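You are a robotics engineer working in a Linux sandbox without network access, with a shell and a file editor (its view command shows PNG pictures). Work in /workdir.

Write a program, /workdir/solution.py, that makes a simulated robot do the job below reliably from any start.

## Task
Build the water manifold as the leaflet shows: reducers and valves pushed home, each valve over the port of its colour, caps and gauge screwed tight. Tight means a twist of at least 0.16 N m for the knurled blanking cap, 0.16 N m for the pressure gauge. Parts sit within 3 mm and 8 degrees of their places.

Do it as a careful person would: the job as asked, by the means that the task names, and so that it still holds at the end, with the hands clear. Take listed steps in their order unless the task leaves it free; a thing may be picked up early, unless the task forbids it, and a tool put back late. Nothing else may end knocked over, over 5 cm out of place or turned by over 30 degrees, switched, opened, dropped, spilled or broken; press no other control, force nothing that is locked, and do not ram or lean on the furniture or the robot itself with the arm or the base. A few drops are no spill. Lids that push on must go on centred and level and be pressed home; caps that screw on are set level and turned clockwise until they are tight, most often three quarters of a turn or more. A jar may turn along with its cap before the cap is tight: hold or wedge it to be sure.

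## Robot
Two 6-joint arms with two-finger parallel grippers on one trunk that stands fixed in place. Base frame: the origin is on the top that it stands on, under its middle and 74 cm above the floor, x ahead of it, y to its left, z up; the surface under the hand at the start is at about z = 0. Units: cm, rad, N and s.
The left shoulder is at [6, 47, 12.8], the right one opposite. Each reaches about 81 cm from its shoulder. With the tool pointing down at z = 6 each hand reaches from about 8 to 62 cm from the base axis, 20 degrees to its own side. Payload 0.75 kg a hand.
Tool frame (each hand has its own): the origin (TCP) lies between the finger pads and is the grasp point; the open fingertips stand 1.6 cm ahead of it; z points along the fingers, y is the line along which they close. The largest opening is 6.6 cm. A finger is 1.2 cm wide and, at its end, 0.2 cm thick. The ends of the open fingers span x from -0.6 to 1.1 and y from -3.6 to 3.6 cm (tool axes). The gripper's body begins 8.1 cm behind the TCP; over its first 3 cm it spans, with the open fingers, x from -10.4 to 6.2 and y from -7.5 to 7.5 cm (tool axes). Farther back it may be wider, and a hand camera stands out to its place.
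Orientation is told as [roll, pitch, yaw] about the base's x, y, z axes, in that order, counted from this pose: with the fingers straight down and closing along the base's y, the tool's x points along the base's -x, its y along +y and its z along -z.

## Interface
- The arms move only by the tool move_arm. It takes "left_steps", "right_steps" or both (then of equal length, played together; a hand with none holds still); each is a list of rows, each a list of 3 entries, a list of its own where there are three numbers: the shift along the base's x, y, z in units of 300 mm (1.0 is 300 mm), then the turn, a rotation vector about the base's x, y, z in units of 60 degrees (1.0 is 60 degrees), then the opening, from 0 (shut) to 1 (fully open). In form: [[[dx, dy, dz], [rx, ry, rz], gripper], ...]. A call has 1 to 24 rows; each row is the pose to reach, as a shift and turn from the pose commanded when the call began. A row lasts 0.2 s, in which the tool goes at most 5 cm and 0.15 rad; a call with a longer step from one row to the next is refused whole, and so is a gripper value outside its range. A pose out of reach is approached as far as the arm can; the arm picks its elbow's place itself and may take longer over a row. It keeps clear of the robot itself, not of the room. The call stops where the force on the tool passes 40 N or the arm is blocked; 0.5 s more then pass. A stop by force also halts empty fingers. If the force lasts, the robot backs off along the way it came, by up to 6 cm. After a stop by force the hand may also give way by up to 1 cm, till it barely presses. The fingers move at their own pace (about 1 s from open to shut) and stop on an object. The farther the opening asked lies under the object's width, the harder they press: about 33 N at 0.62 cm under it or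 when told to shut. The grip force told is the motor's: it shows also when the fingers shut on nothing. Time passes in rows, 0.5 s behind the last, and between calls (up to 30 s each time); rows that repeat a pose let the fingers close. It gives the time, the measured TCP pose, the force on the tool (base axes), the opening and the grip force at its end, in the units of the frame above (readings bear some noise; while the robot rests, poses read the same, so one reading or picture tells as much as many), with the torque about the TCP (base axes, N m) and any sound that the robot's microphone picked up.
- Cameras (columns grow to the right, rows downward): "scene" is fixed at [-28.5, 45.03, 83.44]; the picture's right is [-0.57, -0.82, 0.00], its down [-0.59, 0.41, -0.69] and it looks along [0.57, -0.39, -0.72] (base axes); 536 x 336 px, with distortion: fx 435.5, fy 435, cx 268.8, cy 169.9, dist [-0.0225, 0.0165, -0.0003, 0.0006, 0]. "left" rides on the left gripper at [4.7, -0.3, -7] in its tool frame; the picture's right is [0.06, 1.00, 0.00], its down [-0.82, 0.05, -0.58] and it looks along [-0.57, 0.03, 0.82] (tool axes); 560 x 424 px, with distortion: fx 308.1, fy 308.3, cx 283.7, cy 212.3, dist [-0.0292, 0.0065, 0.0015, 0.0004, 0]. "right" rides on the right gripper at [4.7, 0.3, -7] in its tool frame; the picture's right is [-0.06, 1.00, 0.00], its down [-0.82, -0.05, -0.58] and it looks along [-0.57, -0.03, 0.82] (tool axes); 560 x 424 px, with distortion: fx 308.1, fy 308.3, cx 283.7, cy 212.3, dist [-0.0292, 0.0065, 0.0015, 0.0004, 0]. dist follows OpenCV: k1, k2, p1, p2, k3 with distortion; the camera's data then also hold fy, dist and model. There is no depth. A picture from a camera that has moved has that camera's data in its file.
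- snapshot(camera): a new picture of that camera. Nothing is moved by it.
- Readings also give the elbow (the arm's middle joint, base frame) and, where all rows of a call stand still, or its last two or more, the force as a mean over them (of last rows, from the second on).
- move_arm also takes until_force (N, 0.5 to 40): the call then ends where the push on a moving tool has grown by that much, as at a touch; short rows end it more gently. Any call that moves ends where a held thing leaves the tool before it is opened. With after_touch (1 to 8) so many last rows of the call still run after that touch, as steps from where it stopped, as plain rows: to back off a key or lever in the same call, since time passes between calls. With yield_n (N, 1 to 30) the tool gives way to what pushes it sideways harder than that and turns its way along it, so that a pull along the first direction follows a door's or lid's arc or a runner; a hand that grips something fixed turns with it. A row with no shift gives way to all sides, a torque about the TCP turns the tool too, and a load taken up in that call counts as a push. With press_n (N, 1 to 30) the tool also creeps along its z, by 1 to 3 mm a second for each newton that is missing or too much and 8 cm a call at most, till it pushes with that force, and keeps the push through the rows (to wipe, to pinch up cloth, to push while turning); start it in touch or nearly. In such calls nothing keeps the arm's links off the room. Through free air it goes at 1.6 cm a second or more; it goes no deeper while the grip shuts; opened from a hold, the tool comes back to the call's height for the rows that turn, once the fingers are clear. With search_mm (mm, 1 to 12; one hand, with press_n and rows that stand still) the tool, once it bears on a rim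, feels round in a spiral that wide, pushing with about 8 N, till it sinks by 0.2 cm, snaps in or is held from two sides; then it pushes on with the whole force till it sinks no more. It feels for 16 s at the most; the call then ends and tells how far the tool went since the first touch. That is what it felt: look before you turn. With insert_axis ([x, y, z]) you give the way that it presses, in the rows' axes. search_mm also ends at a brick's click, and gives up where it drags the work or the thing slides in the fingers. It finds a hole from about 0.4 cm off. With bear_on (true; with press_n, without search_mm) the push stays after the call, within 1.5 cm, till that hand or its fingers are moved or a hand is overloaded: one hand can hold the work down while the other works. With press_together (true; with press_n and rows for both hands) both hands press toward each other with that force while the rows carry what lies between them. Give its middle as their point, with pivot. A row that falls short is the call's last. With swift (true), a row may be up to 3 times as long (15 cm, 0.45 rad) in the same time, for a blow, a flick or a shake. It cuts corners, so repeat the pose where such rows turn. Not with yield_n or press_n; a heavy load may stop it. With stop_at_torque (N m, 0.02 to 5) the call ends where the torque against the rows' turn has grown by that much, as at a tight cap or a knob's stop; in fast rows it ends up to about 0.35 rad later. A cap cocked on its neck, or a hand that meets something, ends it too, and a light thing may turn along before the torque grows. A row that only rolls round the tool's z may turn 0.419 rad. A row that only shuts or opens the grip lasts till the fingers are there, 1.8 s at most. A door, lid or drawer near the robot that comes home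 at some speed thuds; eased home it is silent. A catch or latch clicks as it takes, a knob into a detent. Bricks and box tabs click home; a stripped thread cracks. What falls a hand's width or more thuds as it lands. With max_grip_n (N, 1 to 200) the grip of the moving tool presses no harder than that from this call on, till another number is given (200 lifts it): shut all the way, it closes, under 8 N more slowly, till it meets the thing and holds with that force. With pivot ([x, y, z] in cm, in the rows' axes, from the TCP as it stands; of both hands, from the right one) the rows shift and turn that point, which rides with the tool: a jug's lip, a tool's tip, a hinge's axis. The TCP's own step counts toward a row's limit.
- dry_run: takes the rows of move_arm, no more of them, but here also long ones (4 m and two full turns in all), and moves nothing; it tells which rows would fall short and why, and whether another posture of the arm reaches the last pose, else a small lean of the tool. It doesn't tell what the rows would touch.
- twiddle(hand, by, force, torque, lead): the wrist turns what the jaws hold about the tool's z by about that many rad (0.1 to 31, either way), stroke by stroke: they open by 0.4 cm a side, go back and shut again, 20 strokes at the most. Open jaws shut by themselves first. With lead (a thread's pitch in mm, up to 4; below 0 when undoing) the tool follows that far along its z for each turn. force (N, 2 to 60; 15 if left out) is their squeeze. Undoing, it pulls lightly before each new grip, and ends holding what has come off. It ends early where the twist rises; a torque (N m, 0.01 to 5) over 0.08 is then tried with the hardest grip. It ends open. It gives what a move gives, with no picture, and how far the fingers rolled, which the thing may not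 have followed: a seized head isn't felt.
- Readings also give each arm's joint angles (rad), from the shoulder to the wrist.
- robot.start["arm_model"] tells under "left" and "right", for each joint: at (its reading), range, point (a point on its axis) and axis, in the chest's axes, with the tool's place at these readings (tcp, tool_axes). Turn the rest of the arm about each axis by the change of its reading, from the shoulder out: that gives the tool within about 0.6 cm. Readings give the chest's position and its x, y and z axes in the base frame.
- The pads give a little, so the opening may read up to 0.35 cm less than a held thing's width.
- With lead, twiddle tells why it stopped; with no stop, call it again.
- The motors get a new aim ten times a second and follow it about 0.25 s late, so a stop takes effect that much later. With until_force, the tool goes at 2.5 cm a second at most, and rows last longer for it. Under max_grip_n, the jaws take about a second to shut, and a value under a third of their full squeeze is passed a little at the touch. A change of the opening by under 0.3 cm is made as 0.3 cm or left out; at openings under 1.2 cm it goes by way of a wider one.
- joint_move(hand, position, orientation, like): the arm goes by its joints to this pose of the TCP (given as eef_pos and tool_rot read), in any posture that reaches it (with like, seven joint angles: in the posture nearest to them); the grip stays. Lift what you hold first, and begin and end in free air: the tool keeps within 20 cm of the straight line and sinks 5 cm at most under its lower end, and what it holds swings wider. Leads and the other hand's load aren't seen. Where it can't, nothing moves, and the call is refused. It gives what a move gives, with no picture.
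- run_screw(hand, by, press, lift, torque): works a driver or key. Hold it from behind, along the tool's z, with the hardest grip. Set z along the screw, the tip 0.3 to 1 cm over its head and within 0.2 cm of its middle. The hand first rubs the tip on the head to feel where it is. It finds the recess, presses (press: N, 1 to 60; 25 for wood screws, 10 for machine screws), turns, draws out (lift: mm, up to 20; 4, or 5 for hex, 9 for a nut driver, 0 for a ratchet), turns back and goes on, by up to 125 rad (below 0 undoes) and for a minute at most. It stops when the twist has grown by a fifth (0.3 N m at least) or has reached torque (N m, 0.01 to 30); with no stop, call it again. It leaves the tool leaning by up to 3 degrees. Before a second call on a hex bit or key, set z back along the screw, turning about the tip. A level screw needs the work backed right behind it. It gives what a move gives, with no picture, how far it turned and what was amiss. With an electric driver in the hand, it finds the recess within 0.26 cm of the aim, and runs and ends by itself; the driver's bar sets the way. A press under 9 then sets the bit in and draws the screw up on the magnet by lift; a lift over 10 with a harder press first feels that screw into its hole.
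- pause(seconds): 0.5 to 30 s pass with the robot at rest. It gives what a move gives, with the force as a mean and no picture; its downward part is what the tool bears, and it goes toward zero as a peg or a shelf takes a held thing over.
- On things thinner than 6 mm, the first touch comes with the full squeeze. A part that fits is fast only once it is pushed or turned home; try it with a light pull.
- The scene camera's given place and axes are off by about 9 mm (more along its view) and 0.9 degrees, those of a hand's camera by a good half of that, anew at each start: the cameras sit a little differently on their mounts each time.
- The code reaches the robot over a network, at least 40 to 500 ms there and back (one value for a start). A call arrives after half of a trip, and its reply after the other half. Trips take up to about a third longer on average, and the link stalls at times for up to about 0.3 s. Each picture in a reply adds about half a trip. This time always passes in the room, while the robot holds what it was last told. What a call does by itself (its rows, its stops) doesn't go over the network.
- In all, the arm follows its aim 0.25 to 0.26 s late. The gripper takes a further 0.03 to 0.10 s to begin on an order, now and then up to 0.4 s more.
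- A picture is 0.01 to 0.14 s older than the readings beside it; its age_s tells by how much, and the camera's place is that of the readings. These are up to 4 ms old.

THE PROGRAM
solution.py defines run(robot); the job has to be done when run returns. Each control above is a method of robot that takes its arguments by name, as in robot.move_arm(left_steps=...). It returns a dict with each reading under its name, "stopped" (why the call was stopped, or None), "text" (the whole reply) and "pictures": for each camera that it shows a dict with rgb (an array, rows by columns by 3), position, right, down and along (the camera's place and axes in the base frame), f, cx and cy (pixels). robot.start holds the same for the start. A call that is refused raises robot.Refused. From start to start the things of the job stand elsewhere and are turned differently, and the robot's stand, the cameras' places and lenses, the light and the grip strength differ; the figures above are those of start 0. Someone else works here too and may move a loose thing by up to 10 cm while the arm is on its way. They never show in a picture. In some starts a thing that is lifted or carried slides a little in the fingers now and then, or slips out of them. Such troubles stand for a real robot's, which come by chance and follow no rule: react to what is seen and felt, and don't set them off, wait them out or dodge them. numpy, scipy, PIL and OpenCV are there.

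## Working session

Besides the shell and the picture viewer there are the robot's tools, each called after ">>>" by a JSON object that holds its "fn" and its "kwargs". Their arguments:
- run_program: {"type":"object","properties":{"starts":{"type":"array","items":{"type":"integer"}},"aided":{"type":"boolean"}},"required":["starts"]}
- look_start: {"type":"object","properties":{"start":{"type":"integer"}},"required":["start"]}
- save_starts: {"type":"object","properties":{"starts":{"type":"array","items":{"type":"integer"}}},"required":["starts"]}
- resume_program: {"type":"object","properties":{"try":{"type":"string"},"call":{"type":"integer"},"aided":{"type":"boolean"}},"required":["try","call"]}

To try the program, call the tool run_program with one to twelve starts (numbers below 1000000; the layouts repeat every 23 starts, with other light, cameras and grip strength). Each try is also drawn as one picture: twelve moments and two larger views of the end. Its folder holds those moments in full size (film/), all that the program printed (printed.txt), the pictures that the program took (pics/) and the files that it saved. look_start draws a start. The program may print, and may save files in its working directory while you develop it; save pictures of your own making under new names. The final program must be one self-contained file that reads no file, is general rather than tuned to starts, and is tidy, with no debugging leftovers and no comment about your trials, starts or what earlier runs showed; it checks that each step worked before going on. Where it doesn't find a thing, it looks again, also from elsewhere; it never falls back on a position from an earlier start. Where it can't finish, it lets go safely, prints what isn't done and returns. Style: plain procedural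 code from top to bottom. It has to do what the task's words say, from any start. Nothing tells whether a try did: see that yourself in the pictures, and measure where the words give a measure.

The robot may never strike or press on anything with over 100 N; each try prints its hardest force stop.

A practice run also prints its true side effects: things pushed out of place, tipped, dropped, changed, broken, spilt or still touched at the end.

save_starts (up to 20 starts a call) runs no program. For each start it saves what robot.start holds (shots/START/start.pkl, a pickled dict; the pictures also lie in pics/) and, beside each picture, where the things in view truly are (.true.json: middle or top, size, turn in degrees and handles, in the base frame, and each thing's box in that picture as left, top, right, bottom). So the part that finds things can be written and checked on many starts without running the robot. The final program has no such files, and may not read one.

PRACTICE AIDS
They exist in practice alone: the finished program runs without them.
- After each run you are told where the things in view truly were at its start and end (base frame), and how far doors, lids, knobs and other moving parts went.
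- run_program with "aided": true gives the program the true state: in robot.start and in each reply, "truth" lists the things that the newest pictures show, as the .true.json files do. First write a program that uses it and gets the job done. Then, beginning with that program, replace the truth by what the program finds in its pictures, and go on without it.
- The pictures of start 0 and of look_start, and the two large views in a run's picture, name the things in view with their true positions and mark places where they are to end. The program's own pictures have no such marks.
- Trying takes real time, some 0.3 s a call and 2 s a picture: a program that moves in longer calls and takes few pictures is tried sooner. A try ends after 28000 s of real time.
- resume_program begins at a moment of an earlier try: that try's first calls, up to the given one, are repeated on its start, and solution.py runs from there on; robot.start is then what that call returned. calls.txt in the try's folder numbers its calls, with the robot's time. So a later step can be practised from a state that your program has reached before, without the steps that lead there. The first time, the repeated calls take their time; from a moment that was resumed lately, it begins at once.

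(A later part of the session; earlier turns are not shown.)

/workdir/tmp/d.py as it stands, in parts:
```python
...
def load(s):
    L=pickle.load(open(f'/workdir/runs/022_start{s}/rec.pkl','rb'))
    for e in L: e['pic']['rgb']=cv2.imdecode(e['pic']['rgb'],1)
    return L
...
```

```bash
cd /workdir/runs; for r in 013 014 016; do echo "== $r"; sed -n '/^def run/,$p' ${r}_start0/solution.py; cut -c1-260 ${r}_start0/out.txt | tail -28; done
```

```text
== 013
def run(robot):
    job=mkjob(robot); D=TOOL_DOWN; X,Y='left','right'
    c=np.array([32.4,27.4,1.1]); a=turn_z(np.radians(-153))[:,0]
    R=frame(-UP,a); p=c-1.8*a; p[2]=2.0
    job[X]['grip']=4.5/6.6
    goto(job,X,p+4*UP,R,.2); line(job,X,p,R); st(job,X,p,R,.15); grip(job,X,0); show(job,X,'picked','reducer')
    line(job,X,p+14*UP,R,3)
    H=np.array([30,0,22.]); RX,a=ho(X,H,-25,45)
    goto(job,X,H-1.8*a-.9*RX[:,2],RX); show(job,X,'present','reducer')
    RY=frame(-a,RX[:,1]); job[Y]['grip']=3.6/6.6
    goto(job,Y,H+10*a,RY); t=tr(job,Y,'reducer'); H=np.array(t['centre'])
    line(job,Y,H+6.5*a,RY); st(job,Y,H+6.5*a,RY,.15); show(job,Y,'before','reducer')
    line(job,Y,H+2.9*a,RY); st(job,Y,H+2.9*a,RY,.15); show(job,Y,'at','reducer'); grip(job,Y,0); show(job,Y,'closed','reducer')
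    grip(job,X,4.5); p,R=tool_pose(job,X); line(job,X,p-7*R[:,2],R,2); show(job,Y,'alone','reducer')
    goto(job,X,[30,30,24],D)
    port=np.array([28,-8,7.4]); goto(job,Y,port+10*UP,D,.2); t=tr(job,Y,'reducer')
    off=np.array(t['centre'])-tool_pose(job,Y)[0]; log('off',off)
    st(job,Y,port+(3.7+.4)*UP-off,D,.08); show(job,Y,'over','reducer')
    for f,n in ((5,6),(10,6),(20,6),(30,8)):
        send(job,Y,[row(job,Y)]*n,press_n=f); show(job,Y,'press %d'%f,'reducer'); log(last(job))
    for k in range(3):
        send(job,Y,[row(job,Y,[0,0,-.25])]*2); show(job,Y,'push','reducer'); log(last(job))
      []
  settle  [-1.8 -1.9  3.2] [ 0.3 -0.  -2. ]
     truth [([42.3, -15.7, 1.1], -34.0, 90)]
off [ 14.27  -7.7  -16.1 ]
  settle  [ 143.  -77. -104.] [ 0.7  3.4 -0.3] [-1.4  1.9 -3.3] [-1.  -0.9  3.5] [ 1.6 -0.2 -3.8] [ 1.8 -0.5 -0.4] [-0.3  0.8  0.3] [-2.4  1.7 -1.7]
over t 58.6 real 157 tcp [13.85 -0.49 27.7 ] z [ 0. -0. -1.] F [4.6, 26.0, 11.3] M [-0.32, 0.1, 0.08] w 0.0  {}
      []
press 5 t 61.0 real 163 tcp [13.85 -0.48 25.96] z [ 0.01 -0.   -1.  ] F [4.4, 24.5, 10.4] M [-0.36, 0.13, 0.04] w 0.0  {}
      []
chest axes: [[1.0, 0.0, 0.0], [0.0, 1.0, 0.0], [0.0, 0.0, 1.0]]
press 10 t 63.3 real 168 tcp [13.86 -0.46 23.42] z [ 0.01 -0.   -1.  ] F [3.6, 23.1, 8.1] M [-0.35, 0.1, 0.01] w 0.0  {}
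      []
chest axes: [[1.0, 0.0, 0.0], [0.0, 1.0, 0.0], [0.0, 0.0, 1.0]]
press 20 t 65.7 real 174 tcp [13.87 -0.42 19.83] z [ 0.01 -0.   -1.  ] F [3.3, 21.4, 5.1] M [-0.38, 0.14, -0.01] w 0.0  {}
      []
chest axes: [[1.0, 0.0, 0.0], [0.0, 1.0, 0.0], [0.0, 0.0, 1.0]]
press 30 t 68.5 real 180 tcp [13.97 -0.36 15.43] z [ 0.01  0.01 -1.  ] F [2.9, 13.5, 3.9] M [-0.34, 0.14, -0.02] w 0.0  {}
      []
chest axes: [[1.0, 0.0, 0.0], [0.0, 1.0, 0.0], [0.0, 0.0, 1.0]]
push t 70.1 real 183 tcp [14.   -0.42 15.13] z [ 0.01  0.   -1.  ] F [1.8, 14.7, 3.8] M [-0.36, 0.1, 0.01] w 0.0  {}
      []
chest axes: [[1.0, 0.0, 0.0], [0.0, 1.0, 0.0], [0.0, 0.0, 1.0]]
push t 71.7 real 187 tcp [13.98 -0.53 14.9 ] z [ 0.01  0.   -1.  ] F [2.9, 15.3, 3.2] M [-0.36, 0.17, -0.01] w 0.0  {}
      []
chest axes: [[1.0, 0.0, 0.0], [0.0, 1.0, 0.0], [0.0, 0.0, 1.0]]
push t 73.2 real 191 tcp [13.99 -0.46 14.81] z [ 0.01  0.01 -1.  ] F [2.9, 13.3, 3.1] M [-0.37, 0.12, -0.01] w 0.0  {}
      []
chest axes: [[1.0, 0.0, 0.0], [0.0, 1.0, 0.0], [0.0, 0.0, 1.0]]
== 014
def run(robot):
    job=mkjob(robot); D=TOOL_DOWN; X,Y='left','right'
    c=np.array([32.4,27.4,1.1]); a=turn_z(np.radians(-153))[:,0]
    R=frame(-UP,a); p=c-1.8*a; p[2]=2.0
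    job[X]["grip"]=4.5/6.6; goto(job,Y,[26,-22,26],D)
    goto(job,X,p+4*UP,R,.2); line(job,X,p,R); st(job,X,p,R,.15); grip(job,X,0); show(job,X,'picked')
    line(job,X,p+14*UP,R,3)
    H=np.array([30,0,22.]); RX,a=ho(X,H,-25,45)
    goto(job,X,H-1.8*a-.9*RX[:,2],RX); show(job,X,'present','reducer')
    RY=frame(-a,RX[:,1]); job[Y]['grip']=3.6/6.6
    goto(job,Y,H+10*a,RY); t=tr(job,Y,'reducer'); H=np.array(t['centre'])
    line(job,Y,H+6.5*a,RY); st(job,Y,H+6.5*a,RY,.15); show(job,Y,'before','reducer')
    line(job,Y,H+2.9*a,RY); st(job,Y,H+2.9*a,RY,.15); show(job,Y,'at'); grip(job,Y,0); show(job,Y,'closed','reducer')
    grip(job,X,4.5); p,R=tool_pose(job,X); line(job,X,p-7*R[:,2],R,2); show(job,Y,'alone','reducer')
    goto(job,X,[30,30,24],D)
    port=np.array([28,-8,7.4]); goto(job,Y,port+10*UP,D,.2); t=tr(job,Y,'reducer')
    off=np.array(t['centre'])-tool_pose(job,Y)[0]; log('off',off)
    st(job,Y,port+(3.7+.4)*UP-off,D,.08); show(job,Y,'over','reducer')
    for f,n in ((5,6),(10,6),(20,6),(30,8)):
        send(job,Y,[row(job,Y)]*n,press_n=f); show(job,Y,'press %d'%f,'reducer')
    for k in range(3):
        send(job,Y,[row(job,Y,[0,0,-.25])]*2); show(job,Y,'push','reducer')
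  settle  [-0.4 -3.9  3.3] [-1.6  0.9 -0.8] [1.1 0.8 3.3] [-0.2 -0.1 -0.4]
at t 32.1 real 71 tcp [28.92 -1.87 23.91] z [ 0.3   0.64 -0.7 ] F [-0.2, 1.1, 4.4] M [-0.01, -0.09, 0.02] w 3.6  {}
  grip 0 1.38 33.3
closed t 33.4 real 74 tcp [28.8  -1.86 23.68] z [ 0.29  0.64 -0.71] F [-2.4, -3.6, 0.0] M [0.34, -0.24, -0.04] w 1.38  {}
      [([29.7, -0.2, 21.8], 55.0, 47)]
  grip 4.5 4.53 0.1
alone t 37.5 real 86 tcp [28.79 -1.89 23.65] z [ 0.29  0.64 -0.71] F [-1.4, -3.7, -0.3] M [0.26, -0.16, -0.06] w 1.35  {}
      [([29.7, -0.2, 21.7], 55.0, 45)]
  settle  [-3.3 -1.8  4.8] [2.1 0.4 1. ] [-0.4  1.6  3.8] [-2.2  0.8 -1.6] [ 1.3 -1.1 -0.4]
     truth [([28.4, -8.1, 14.7], 83.0, 1)]
off [ 0.27  0.01 -2.66]
  settle  [ 4. -1. 32.] [ 1.4 -0.   4.8] [ 0.2 -0.3 -0.4]
over t 52.6 real 132 tcp [27.75 -8.04 14.12] z [-0. -0. -1.] F [1.3, 1.0, 5.7] M [-0.4, 0.07, -0.02] w 1.35  {}
      [([27.9, -8.0, 11.4], 83.0, 1)]
press 5 t 54.9 real 140 tcp [27.74 -8.05 12.63] z [ 0. -0. -1.] F [2.4, 2.0, 5.9] M [-0.32, 0.12, -0.01] w 1.35  {}
      [([28.0, -8.0, 9.9], 83.0, 0)]
press 10 t 57.4 real 148 tcp [27.77 -8.01 11.42] z [ 0.    0.01 -1.  ] F [2.2, 3.3, 17.6] M [-0.58, 0.25, 0.0] w 1.35  {}
      [([28.0, -8.0, 8.8], 83.0, 0)]
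press 20 t 59.8 real 157 tcp [27.85 -7.95 11.44] z [ 0.01  0.02 -1.  ] F [0.6, -1.1, 23.8] M [-0.59, 0.24, -0.04] w 1.35  {}
      [([28.0, -7.9, 8.8], 82.0, 1)]
press 30 t 62.6 real 168 tcp [27.9  -8.05 10.72] z [ 0.01  0.02 -1.  ] F [-2.8, -6.3, 37.1] M [-0.82, 0.29, -0.04] w 1.35  {'heard': 'snap'}
      [([28.0, -8.0, 8.7], 82.0, 0)]
push t 64.2 real 174 tcp [27.93 -8.07 10.72] z [ 0.01  0.02 -1.  ] F [-3.8, -5.9, 0.4] M [0.26, -0.16, -0.01] w 1.35 stopped in row 2 (right hand): the force on the tool passed its limit at 45 N (the readings are from after the stop); the commanded pose is now
      [([28.0, -8.0, 8.7], 82.0, 0)]
push t 65.8 real 180 tcp [27.91 -8.1  10.72] z [ 0.01  0.02 -1.  ] F [0.2, -1.5, 2.9] M [-0.08, 0.09, -0.01] w 1.35  {'stops so far': '1, the hardest at 45 N'}
      [([28.0, -8.0, 8.7], 82.0, 0)]
push t 67.3 real 186 tcp [27.91 -8.1  10.72] z [ 0.01  0.02 -1.  ] F [0.8, 2.0, 7.2] M [-0.5, 0.3, -0.01] w 1.35  {'stops so far': '1, the hardest at 45 N'}
      [([28.0, -8.0, 8.7], 82.0, 0)]
== 016
def run(robot):
    job=mkjob(robot); D=TOOL_DOWN; h='right'; job[h]['grip']=0
    st(job,h,[27.96,-8.1,15.6],D,.15); show(job,h,'relaxed')
    for k in range(4):
        roll(job,h,-.06,.02); show(job,h,'rolled %.3f'%joints(job,h)[5],'blue' if k%2 else None)
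    grip(job,h,4.6); line(job,h,np.array([28,-8,21.]),D,2); show(job,h,'off','blue')
    c=np.array([41.7,-6.2,2.0]); goto(job,h,[38,-8,20],D); R=turn_z(np.radians(120))@D; goto(job,h,c+4*UP,R,.2); line(job,h,c,R); st(job,h,c,R,.15); grip(job,h,0); show(job,h,'cap','cap')
    line(job,h,np.array([38,-7,21]),R,3); port=np.array([28,-8,16.0]); goto(job,h,port+4*UP,R,.2); t=tr(job,h,'cap'); off=np.array(t['centre'])-tool_pose(job,h)[0]; log('off',off)
    st(job,h,port+(.8+.4)*UP-off,R,.08); show(job,h,'over','cap')
    send(job,h,[row(job,h)]*8,press_n=6); show(job,h,'pressed','cap')
    for k in range(6):
        p=tool_pose(job,h)[0]
        for i in range(4):
            r=roll(job,h,1.05,.15,.02,stop_at_torque=.2,max_grip_n=20); show(job,h,'  turned q5 %.2f'%joints(job,h)[5])
            if r['stopped']: break
        tr(job,h,'cap'); tr(job,h,'blue')
        if r['stopped']:
            for i in range(3):
                r=roll(job,h,.04,.02); show(job,h,'  more %.3f'%joints(job,h)[5])
            tr(job,h,'blue'); break
        grip(job,h,4.4); p=np.r_[port[:2]-off[:2]*0,p[2]-.1]; goto(job,h,p+.2*UP,R,.15); grip(job,h,0); show(job,h,'gripped')
    grip(job,h,5); line(job,h,port+8*UP,tool_pose(job,h)[1]); show(job,h,'end','cap')
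  settle  [-1.  0. 15.] [-0.7 -1.2 -2.7] [ 0.7 -0.4 -1.3] [1.5 0.2 0.2] [-0.2  0.  -2.7] [-0.1  0.1  0. ]
over t 169.9 real 270 tcp [28.01 -7.93 18.47] z [ 0. -0. -1.] F [1.2, 1.6, -6.5] M [0.25, -0.29, 0.03] w 3.12  {'stops so far': '1, the hardest at 45 N'}
      [([28.0, -8.0, 17.3], -88.0, 0)]
pressed t 172.7 real 279 tcp [28.02 -7.84 17.96] z [ 0.01  0.02 -1.  ] F [3.6, 5.4, 7.8] M [-0.5, 0.08, 0.05] w 3.12  {'stops so far': '1, the hardest at 45 N'}
      [([28.1, -7.9, 16.7], -88.0, 1)]
  turned q5 0.03 t 175.4 real 291 tcp [27.91 -7.93 17.72] z [ 0.03 -0.01 -1.  ] F [-4.7, -7.7, -3.9] M [0.21, 0.01, 0.02] w 3.15  {'stops so far': '1, the hardest at 45 N'}
  turned q5 1.09 t 177.8 real 300 tcp [27.95 -7.97 17.71] z [ 0.04 -0.02 -1.  ] F [-5.8, -10.7, -5.1] M [0.38, -0.06, 0.04] w 3.15  {'stops so far': '1, the hardest at 45 N'}
  turned q5 2.14 t 180.2 real 308 tcp [27.9  -7.92 17.72] z [ 0.05 -0.04 -1.  ] F [-2.3, -5.7, -0.9] M [0.12, 0.06, -0.02] w 3.15  {'stops so far': '1, the hardest at 45 N'}
  turned q5 3.06 t 182.6 real 316 tcp [27.89 -7.94 17.7 ] z [ 0.06 -0.06 -1.  ] F [-5.7, -9.4, -3.0] M [0.09, -0.01, 0.06] w 3.15  {'stops so far': '1, the hardest at 45 N'}
     truth [([28.0, -7.9, 16.5], 40.0, 5)]
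     truth [([27.3, -8.0, 13.2], -90.0, 0)]
  grip 4.4 4.44 0.1
  settle  [ 0.3 -0.9 -3.5] [ 1.4 -0.8 -2.4] [-1.1 -0.1  0.2]
  grip 0 3.15 18.1
gripped t 198.3 real 357 tcp [27.85 -8.03 18.02] z [ 0. -0. -1.] F [5.8, 11.2, 0.9] M [-0.11, 0.25, 0.03] w 3.15  {'stops so far': '1, the hardest at 45 N'}
  turned q5 0.02 t 200.7 real 367 tcp [27.81 -8.01 18.07] z [ 0.02 -0.01 -1.  ] F [2.7, 3.2, -0.2] M [0.42, 0.03, 0.07] w 3.15  {'stops so far': '1, the hardest at 45 N'}
  turned q5 1.08 t 203.1 real 377 tcp [27.7  -8.08 18.11] z [ 0.04 -0.03 -1.  ] F [-3.8, -9.7, -7.3] M [0.51, -0.02, 0.07] w 3.12  {'stops so far': '1, the hardest at 45 N'}
  turned q5 2.13 t 205.5 real 386 tcp [27.71 -8.07 18.17] z [ 0.05 -0.05 -1.  ] F [-4.5, -8.7, -6.6] M [0.42, -0.08, 0.06] w 3.09  {'stops so far': '1, the hardest at 45 N'}
  turned q5 3.06 t 208.7 real 399 tcp [26.77 -7.64 18.48] z [ 0.05 -0.05 -1.  ] F [-1.3, -2.5, -2.0] M [0.29, -0.1, 0.03] w 0.0 stopped in row 8 (right hand): the held thing left the tool; the commanded pose is now the measured one {'stops so far': '1, the har
     truth [([28.2, -8.1, 16.1], -180.0, 2)]
     truth [([27.4, -8.0, 13.3], -90.0, 2)]
  more 3.062 t 210.7 real 406 tcp [27.15 -7.79 18.53] z [ 0.05 -0.05 -1.  ] F [-0.8, -1.4, -0.5] M [0.1, -0.23, 0.03] w 0.0  {'stops so far': '1, the hardest at 45 N'}
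  more 3.061 t 211.8 real 408 tcp [27.45 -7.96 18.53] z [ 0.05 -0.05 -1.  ] F [-4.6, -8.4, -4.9] M [0.23, -0.28, 0.06] w 0.0  {'stops so far': '1, the hardest at 45 N'}
  more 3.061 t 213.1 real 410 tcp [27.57 -8.03 18.53] z [ 0.04 -0.04 -1.  ] F [-1.8, -2.4, -1.4] M [0.12, -0.2, 0.03] w 0.0  {'stops so far': '1, the hardest at 45 N'}
     truth [([27.4, -8.0, 13.3], -90.0, 2)]
  grip 5 5.04 0.1
end t 217.2 real 419 tcp [27.77 -7.97 24.3 ] z [ 0.04 -0.04 -1.  ] F [-8.2, -13.8, -7.7] M [0.24, -0.26, -0.03] w 5.04  {'stops so far': '1, the hardest at 45 N'}
      [([27.9, -8.0, 16.1], -180.0, 1)]
```

```bash
cd /workdir/runs; for r in 015 020 021; do echo "== $r"; sed -n '/^def run/,$p' ${r}_start0/solution.py; cut -c1-200 ${r}_start0/out.txt | sed "s/{'stops.*//" | tail -32; done
```

```text
== 015
def run(robot):
    job=mkjob(robot); D=TOOL_DOWN; X,Y='left','right'
    grip(job,Y,3.6); line(job,Y,np.array([28,-8,18.]),D,2); goto(job,Y,[26,-24,26],D)
    l=turn_z(np.radians(13))[:,0]; a=turn_z(np.radians(-77))[:,0]; c=np.array([39.3,.8,1.35])
    R=frame(-UP,a); p=c-.5*a; p[2]=1.95
    job[X]['grip']=5.8/6.6
    goto(job,X,p+16*UP,R); line(job,X,p+3*UP,R,3); st(job,X,p+3*UP,R,.2); line(job,X,p,R); st(job,X,p,R,.15); grip(job,X,0); show(job,X,'picked','blue')
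    line(job,X,p+16*UP,R,3); lx=np.sign(l@R[:,1])
    H=np.array([32,0,23.]); RX,a=ho(X,H,-25,45); l=lx*RX[:,1]
    goto(job,X,H-.5*a+.65*l-.6*RX[:,2],RX); show(job,X,'present','blue')
    RY=frame(-a,l); job[Y]['grip']=4.6/6.6; log(inverse(Y,H+2.5*a,RY))
    goto(job,Y,H+9*a,RY); t=tr(job,Y,'blue'); H=np.array(t['centre'])-.65*l
    line(job,Y,H+6*a,RY); st(job,Y,H+6*a,RY,.2)
    line(job,Y,H+2.6*a,RY); st(job,Y,H+2.6*a,RY,.15); show(job,Y,'at'); grip(job,Y,0); show(job,Y,'closed','blue')
    grip(job,X,5.8); p,R=tool_pose(job,X); line(job,X,p-7*R[:,2],R,2); show(job,Y,'alone','blue')
    goto(job,X,[30,30,24],D)
    port=np.array([28,-8,12.4]); goto(job,Y,port+8*UP,D,.2); t=tr(job,Y,'blue')
    off=np.array(t['centre'])-tool_pose(job,Y)[0]+[.65,0,0]; log('off',off)
    st(job,Y,port+(2.8+.4)*UP-off,D,.08); show(job,Y,'over','blue')
    for f,n in ((8,8),(16,6),(24,6),(30,8)):
        r=send(job,Y,[row(job,Y)]*n,press_n=f); show(job,Y,'press %d'%f,'blue')
        if r.get('heard'): break
  grip 3.6 3.57 0.1
marginal left [39.19  1.29 17.95] [ 0.94  0.96  0.2  -0.    1.99  2.74]
  settle  [ 0.4  0.7 10.8] [-0.   0.3  0.3]
  settle  [ 1.6 -1.6 10.7] [ 0.   0.2 -0.7]
  grip 0 3.96 32.3
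picked t 84.1 real 199 tcp [39.22  1.33  1.88] z [-0. -0. -1.] F [-7.6, 12.0, 2.9] M [-0.39, -0.07, -0.02] w 3.96  
      [([39.1, 0.8, 1.2], 11.0, 91)]
present t 89.8 real 220 tcp [33.08  0.19 22.69] z [-0.32 -0.64 -0.7 ] F [15.7, -16.5, 3.5] M [0.31, 0.1, -0.2] w 3.93  
      [([32.5, -0.6, 22.7], 47.0, 45)]
[ 1.04  0.07  1.61  0.11  0.68 -1.73]
     truth [([32.5, -0.5, 22.8], 47.0, 45)]
  settle  [ 0.5 -1.7  8.2] [-2.6  0.8 -2.2] [-0.5  0.2 -0.5]
  settle  [-0.4 -4.8 -2.2] [-0.9  2.6  0.9] [-0.   0.6 -0.6]
at t 106.2 real 268 tcp [31.13 -1.84 24.58] z [ 0.3   0.64 -0.71] F [5.9, 13.4, 1.6] M [0.07, -0.17, -0.03] w 4.56  
  grip 0 2.52 32.6
closed t 107.8 real 273 tcp [30.96 -1.82 24.82] z [ 0.3   0.65 -0.7 ] F [5.5, 9.8, 0.8] M [0.09, 0.04, 0.08] w 2.52  
      [([32.2, -0.6, 22.9], 47.0, 45)]
  grip 5.8 5.85 0.0
alone t 111.6 real 283 tcp [31.   -1.92 24.7 ] z [ 0.3   0.64 -0.7 ] F [4.4, 7.3, -0.4] M [0.24, -0.08, -0.04] w 2.52  
      [([32.2, -0.7, 22.9], 47.0, 45)]
  settle  [-1.1  0.3  2.9]
     truth [([27.3, -7.8, 18.3], -103.0, 3)]
off [ 0.06  0.17 -2.39]
  settle  [-0.5  2.  27. ] [-1.9  0.5  3.3] [0.6 0.2 1.1] [ 0.2 -0.6 -0.7]
over t 127.3 real 322 tcp [27.96 -8.24 17.92] z [-0.  0. -1.] F [0.9, 1.4, 4.8] M [-0.28, 0.24, 0.03] w 2.52  
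      [([27.3, -8.1, 15.4], -103.0, 2)]
press 8 t 130.1 real 331 tcp [27.94 -8.13 16.36] z [-0.    0.01 -1.  ] F [1.7, 3.3, 9.9] M [-0.23, 0.27, 0.0] w 2.52  
      [([27.3, -7.9, 14.0], -103.0, 2)]
press 16 t 132.4 real 342 tcp [27.95 -8.13 16.08] z [ 0.01  0.02 -1.  ] F [2.5, 3.7, 21.5] M [-0.58, 0.46, 0.01] w 2.52  
      [([27.3, -7.9, 13.7], -103.0, 2)]
press 24 t 134.8 real 351 tcp [28.03 -8.08 15.57] z [ 0.01  0.03 -1.  ] F [0.8, 3.2, 29.0] M [-0.64, 0.43, -0.06] w 2.52  {'heard': 'snap', 'stops so far': '1, the hardest at 45 N'}
      [([27.3, -7.9, 13.2], -102.0, 1)]
== 020
def run(robot):
    job=mkjob(robot); D=TOOL_DOWN; h='right'
    R=turn_z(np.radians(-140))@D; port=np.array([28,-8,16.0]); grip(job,h,4.4,max_grip_n=200)
    spin(job,h,-2.8-joints(job,h)[5],.4); st(job,h,port+1.0*UP,R,.15)
    series(job,h,'free cw',.14,7); series(job,h,'free ccw',-.14,7); st(job,h,port+1.0*UP,R,.15)
    grip(job,h,0); near(job,h,port)
    series(job,h,'along',.14,8); near(job,h,port)
    send(job,h,[row(job,h)]*6,press_n=25); series(job,h,'pressed',.14,6); near(job,h,port)
    st(job,h,port+1.2*UP,tool_pose(job,h)[1],.05)
    series(job,h,'back',-.03,12); near(job,h,port)
    for tq in (.16,.25):
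        r=robot.twiddle(hand=h,by=1.0,force=30,torque=tq,lead=1.5); job['reply']=r; log(r['text'].split('chest axes')[-1]); near(job,h,port)
  grip 4.4 4.44 0.1
  settle  [-15.8   1.6 -11.5] [-4.6  2.3  0.6] [-0.4 -1.2 -1.4]
free cw [ 6.  1. -4.  1.  5.  0.  3.] mean 0.010 [5.6, 10.3, 2.1] 4.44
free ccw [-1. -3. -2. -2.  4. -3. -3.] mean -0.015 [-0.6, 0.2, -1.9] 4.44
  settle  [-0.6 -2.6 -0.3] [-0.5 -0.6 -0.8]
  grip 0 3.12 32.8
       [('blue ', [28.0, -8.6, 13.3], 0.0, 1), ('coppe', [28.0, -8.0, 8.7], 82.0, 0), ('knurl', [28.0, -7.9, 15.7], 179.0, 1)]
along [ 6.  6. 12. 11. 12. 10. 11. 12.] mean 0.108 [-4.1, -7.9, -0.3] 3.12
       [('blue ', [27.6, -8.5, 13.3], -36.0, 1), ('coppe', [28.0, -8.0, 8.7], 82.0, 0), ('knurl', [28.0, -7.9, 15.7], 115.0, 1)]
pressed [13. 19. 18. 15. 16. 20.] mean 0.177 [-6.0, -8.8, 20.0] 3.15
       [('blue ', [27.4, -8.2, 13.2], -70.0, 2), ('coppe', [28.0, -8.0, 8.7], 82.0, 0), ('knurl', [28.0, -7.9, 15.6], 70.0, 2)]
== 021
def run(robot):
    job=mkjob(robot); D=TOOL_DOWN; h='right'
    R=turn_z(np.radians(-140))@D; port=np.array([28,-8,16.0]); regrip(job,h,port,R); rel(job,h,port)
    series(job,h,'along',.14,5); rel(job,h,port)
    series(job,h,'loosen',-.28,6); rel(job,h,port) if 0 else None
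    series(job,h,'run',.14,5)
    send(job,h,[row(job,h)]*8,press_n=20); series(job,h,'run pressed',.14,5); rel(job,h,port)
    regrip(job,h,port,R)
    series(job,h,'along',.14,6); rel(job,h,port)
    spin(job,h,1.6,.4); rel(job,h,port)
    for k in range(3):
        send(job,h,[row(job,h,[.6,0,0])]*2); series(job,h,'side %d'%k,.14,5); rel(job,h,port)
    grip(job,h,4.8); st(job,h,port+3*UP,frame(-UP,tool_pose(job,h)[1][:,0]),.3); rel(job,h,port)
  grip 4.6 4.62 0.1
  settle  [ -3.8   1.5 -15. ] [  6.1  -0.8 -10.8] [ 0.5  0.4 -2.5]
  settle  [-0.2 -0.8  9.8] [-0.5 -1.7 -1.1] [-1.   1.4  1.5] [-0.8  1.7  1.5] [ 0.  -0.5  0. ]
  grip 0 3.12 33.1
      valve -105.0 1 13.2 red 82.0 cap [28.0, -8.1, 15.6] rel 146.0 tcp [27.97 -8.11 16.86] [-0. -0. -1.]
along [17. 13. 14. 13. 15.] mean 0.138 [1.7, 3.5, 4.0] 3.12
      valve -143.0 1 13.2 red 82.0 cap [27.9, -8.1, 15.6] rel 145.0 tcp [27.88 -8.08 16.89] [-0. -0. -1.]
loosen [-15. -14. -16. -18. -11. -11.] mean -0.140 [-1.0, -4.6, 0.3] 3.12
run [12. 12. 11. 19. 13.] mean 0.135 [-0.1, -2.5, 1.1] 3.12
run pressed [20. 18. 18. 18. 22.] mean 0.190 [0.9, -0.4, 21.8] 3.09
      valve -162.0 0 13.2 red 82.0 cap [28.0, -8.0, 15.6] rel 142.0 tcp [28.   -8.02 16.62] [ 0.05  0.01 -1.  ]
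  grip 4.6 4.59 0.1
  settle  [  0.1  -0.1 -15.2] [ -5.7  -1.7 -23.7] [2.9 1.  1.7] [ 1.4 -0.7  0.3]
  settle  [-1.5  0.5 13.2] [0.4 0.2 0.2]
  grip 0 3.12 32.8
along [11. 17. 14. 16. 10. 19.] mean 0.153 [3.7, 5.1, 8.8] 3.12
      valve 150.0 1 13.2 red 82.0 cap [27.9, -8.0, 15.6] rel 143.0 tcp [28.04 -7.97 17.02] [ 0.01 -0.01 -1.  ]
      valve 59.0 1 13.2 red 82.0 cap [27.9, -7.9, 15.6] rel 143.0 tcp [27.92 -8.04 16.97] [ 0.01 -0.02 -1.  ]
side 0 [15. 15. 16. 15. 14.] mean 0.149 [-5.7, -8.7, 1.5] 3.12
      valve 19.0 2 13.3 red 82.0 cap [28.0, -7.9, 15.6] rel 143.0 tcp [27.9  -7.93 16.97] [ 0.01 -0.03 -1.  ]
side 1 [18. 13. 17. 14. 16.] mean 0.150 [-11.5, -15.9, -0.2] 3.15
      valve -14.0 2 13.3 red 82.0 cap [28.1, -7.9, 15.6] rel 141.0 tcp [28.11 -7.84 16.86] [ 0.02 -0.05 -1.  ]
side 2 [ 7. 28. 29. 30. 31.] mean 0.295 [-15.0, -23.0, 1.6] 3.12
      valve -28.0 2 13.3 red 82.0 cap [28.2, -7.9, 15.6] rel 134.0 tcp [28.45 -8.09 16.92] [ 0.04 -0.09 -0.99]
  grip 4.8 4.83 0.1
  settle  [ 16.5  -1.2 -24.4] [-0.8  0.5 -0.8]
      valve -28.0 2 13.3 red 82.0 cap [28.1, -7.9, 15.6] rel 134.0 tcp [27.92 -7.95 18.92] [ 0. -0. -1.]
```

```bash
cd /workdir/runs; for r in 010 011 012; do echo "== $r"; sed -n '/^def run/,$p' ${r}_start0/solution.py | head -30; cut -c1-170 ${r}_start0/out.txt | sed "s/{'stops.*//" | tail -16; done; python - <<'E'
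import pickle
s=pickle.load(open('/workdir/shots/0/start.pkl','rb'))
print([j['range'] for j in s['arm_model']['left']['joints']] if 'joints' in s['arm_model']['left'] else s['arm_model']['left'])
E
```

```text
== 010
def run(robot):
    job=mkjob(robot); h='right'; D=TOOL_DOWN
    R=turn_z(np.radians(60))@D
    goto(job,h,[20,-15,18],R); goto(job,h,[14.2,-10.6,8],R,.15); st(job,h,[14.2,-10.6,3.1],R,.12); show(job,h,'pre','gauge')
    grip(job,h,0); show(job,h,'gripped','gauge')
    goto(job,h,[15,-11,12],R); show(job,h,'lifted','gauge')
    goto(job,h,[28,-15,13],D); goto(job,h,[28,-15,10.0],D,.08); show(job,h,'above','gauge')
    r=send(job,h,[row(job,h)]*8,press_n=8); show(job,h,'pressed','gauge'); log(r['text'][-300:])
    for i in range(3):
        r=robot.twiddle(hand=h,by=12,force=20,torque=0.25,lead=1.5); job['reply']=r; show(job,h,'twiddled','gauge'); log(r['text'][-300:])
    grip(job,h,6.6); goto(job,h,[28,-15,18],D); show(job,h,'end','gauge')
fingers rolled: 9.425
strokes: 4
twiddled t 209.4 tcp [ 28.12 -15.31   6.53] z [-0.02  0.01 -1.  ] F [-0.2, -2.8, 3.9] M [0.46, 0.05, 0.08] w 5.28 the grip shut on nothing {'fingers rolled': 3.142, 'stro
      [([28.0, -15.0, 6.8], -114.0, 0)]
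width: 5.28
right_grip_force: 17.6
right_joint angles: [0.946, 0.215, 0.0, 1.855, 0.04, 1.07, 1.03]
right_elbow: [13.1, -37.11, 40.89]
chest position: [0.01, 0.01, 12.8]
chest axes: [[1.0, 0.0, 0.0], [0.0, 1.0, 0.0], [0.0, 0.0, 1.0]]
fingers rolled: 3.142
strokes: 2
stopped: the grip shut on nothing
  grip 6.6 6.6 0.0
end t 214.1 tcp [ 28.01 -14.74  17.19] z [-0.01 -0.01 -1.  ] F [0.5, 0.4, -7.8] M [0.34, -0.17, -0.02] w 6.6  {}
      []
== 011
def run(robot):
    job=mkjob(robot); h='right'; D=TOOL_DOWN
    show(job,h,'start','gauge')
    grip(job,h,6.2); z=8.3
    for k in range(5):
        R=turn_z(np.radians(140))@D
        goto(job,h,[28,-15,z+.3],turn_z(np.radians(60))@D); goto(job,h,[28,-15,z+.2],R,.1); grip(job,h,0); show(job,h,'gripped','gauge')
        for i in range(6):
            r=send(job,h,[row(job,h,[0,0,-.015*(n+1)/4],[0,0,-.2*(n+1)]) for n in range(4)],stop_at_torque=.3); show(job,h,'  turned')
            if r['stopped']: break
        show(job,h,'after','gauge')
        if r['stopped']:
            for i in range(4):
                r=send(job,h,[row(job,h,[0,0,0],[0,0,-.03])]*3); show(job,h,'  more '+str(r['right_joint angles'][6]),'gauge')
            break
        grip(job,h,6.2); z-=.1
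    grip(job,h,6.6); goto(job,h,[28,-15,18],D); show(job,h,'end','gauge')
  settle  [-0.1 -0.6 -1. ]
  grip 0 4.89 33.2
gripped t 137.5 tcp [ 28.03 -15.01   8.03] z [-0.03 -0.   -1.  ] F [0.2, 1.1, -0.5] M [-0.14, 0.12, 0.02] w 4.89  {}
      [([28.0, -15.0, 6.8], -153.0, 0)]
  turned t 139.5 tcp [ 28.06 -15.     8.02] z [-0.02  0.   -1.  ] F [7.9, 9.3, 2.0] M [-0.22, 1.18, 0.02] w 4.89  {}
  turned t 141.1 tcp [ 28.08 -15.01   8.  ] z [ 0.  0. -1.] F [6.0, 6.6, -0.5] M [0.5, 1.19, -0.09] w 4.86  {}
  turned t 142.6 tcp [ 28.04 -14.97   8.  ] z [ 0.03 -0.01 -1.  ] F [-2.6, -5.6, -4.6] M [0.82, 0.04, -0.02] w 4.89  {}
  turned t 144.2 tcp [ 28.04 -15.01   7.94] z [ 0.02 -0.04 -1.  ] F [-4.0, -6.9, -1.9] M [0.24, 0.31, 0.03] w 4.89  {}
  turned t 145.8 tcp [ 28.06 -15.03   7.98] z [-0.01 -0.06 -1.  ] F [-2.8, -7.6, -2.0] M [0.37, 0.61, 0.13] w 4.86  {}
  turned t 147.2 tcp [ 28.01 -15.     8.03] z [-0.03 -0.05 -1.  ] F [-4.3, -6.5, -2.5] M [0.37, -0.01, 0.11] w 4.86  {}
after t 147.2 tcp [ 28.01 -15.     8.03] z [-0.03 -0.05 -1.  ] F [-4.3, -6.5, -2.5] M [0.37, -0.01, 0.11] w 4.86  {}
      [([28.0, -15.0, 6.7], -52.0, 0)]
  grip 6.2 6.18 0.0
  grip 6.6 6.57 0.0
end t 155.1 tcp [ 28.19 -14.88  17.52] z [-0.04 -0.03 -1.  ] F [1.9, 3.5, -5.7] M [0.24, -0.07, -0.03] w 6.57  {}
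      []
== 012
def run(robot):
    job=mkjob(robot); h='right'; D=TOOL_DOWN
    show(job,h,'start','gauge')
    grip(job,h,5.8); z=8.3
    log(job['reply']['right_joint angles'])
    for k in range(10):
        q=joints(job,h)[5]
        roll(job,h,-(2.7-q) if k else -1.2,.14 if k==0 else .14*2) if 0 else None
        R=turn_z(np.radians(140))@D
        goto(job,h,[28,-15,z+.1],R,.15); grip(job,h,0,max_grip_n=15); show(job,h,'gripped q5 %.2f'%joints(job,h)[5])
        for i in range(2):
            try: r=roll(job,h,2.5,.25,.03,stop_at_torque=.3)
            except robot.Refused as e:
                log('refused',e); r=roll(job,h,2.5,.14,.03,stop_at_torque=.3)
            show(job,h,'  turned q5 %.2f'%joints(job,h)[5])
            if r['stopped']: break
        show(job,h,'after','gauge')
        if r['stopped']:
            log(r['text'])
            for i in range(4):
                r=roll(job,h,.06,.02); show(job,h,'  more %.3f'%joints(job,h)[5],'gauge' if i==3 else None)
            break
        grip(job,h,5.8); z-=.1
    grip(job,h,6.6); goto(job,h,[28,-15,18],D); show(job,h,'end','gauge')
right_grip_width: 3.75
right_grip_force: 14.6
right_joint angles: [1.009, 0.223, 0.0, 1.785, 0.009, 1.108, 2.286]
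right_elbow: [12.7, -36.49, 40.7]
right joints allow a turn about the tool's z of: [0.698, -5.236]
chest position: [0.01, -0.0, 12.8]
chest axes: [[1.0, -0.0001, 0.0], [0.0001, 1.0, 0.0], [0.0, 0.0, 1.0]]
stopped in row 6 (right hand): the torque grew by the amount asked; the commanded pose is now the measured one
  more 2.305 t 141.7 real 334 tcp [ 27.4  -12.97   8.09] z [ 0.02  0.02 -1.  ] F [1.1, 0.7, -0.5] M [-0.11, 0.4, 0.24] w 3.66  {}
  more 2.357 t 143.6 real 339 tcp [ 27.48 -12.85   8.04] z [ 0.02  0.02 -1.  ] F [4.6, 5.2, -1.8] M [0.18, 0.25, 0.29] w 3.51  {}
  more 2.420 t 145.5 real 344 tcp [ 27.55 -12.73   8.05] z [ 0.02  0.03 -1.  ] F [5.0, 6.6, -2.0] M [0.43, 0.0, 0.28] w 3.36  {}
  more 2.474 t 147.4 real 348 tcp [ 27.71 -12.63   8.  ] z [ 0.03  0.03 -1.  ] F [9.7, 12.4, -1.4] M [-0.29, 0.19, 0.45] w 3.18  {}
      [([28.0, -15.0, 6.6], 171.0, 0)]
  grip 6.6 6.57 0.1
end t 153.0 real 361 tcp [ 28.03 -14.91  17.38] z [-0.04 -0.02 -1.  ] F [0.7, 2.1, -6.7] M [0.37, -0.17, -0.05] w 6.57  {}
      []
{'at': [0.25831, 0.00279, 0.0, 1.52332, 0.0014, 1.63014, 0.25604], 'range': [[-3.05433, 3.05433], [-1.81514, 1.22173], [0.0, 0.0], [0.03491, 3.10669], [-3.05433, 3.05433], [-1.8326, 2.19911], [-3.05433, 3.05433]], 'point': [[6.0, 47.0, -4.8], [6.0, 47.0, 0.0], [6.0, 47.0, 0.0], [11.84, 45.46, 29.99], [31.16, 40.35, 30.88], [40.81, 37.8, 31.32], [40.66, 37.83, 20.85]], 'axis': [[0.0, 0.0, -1.0], [0.2554, 0.9668, 0.0], [0.0, 0.0, 0.0], [0.2554, 0.9668, 0.0], [-0.9659, 0.2552, -0.0446], [0.2555, 0.9668, -0.0015], [0.0146, -0.0023, 0.9999]], 'slides': [False, False, False, False, False, False, False], 'tcp': [40.53, 37.85, 11.35], 'tool_axes': [[-0.9999, 0.0015, 0.0138], [0.0016, 1.0, 0.0023], [-0.0138, 0.0023, -0.9999]]}
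```

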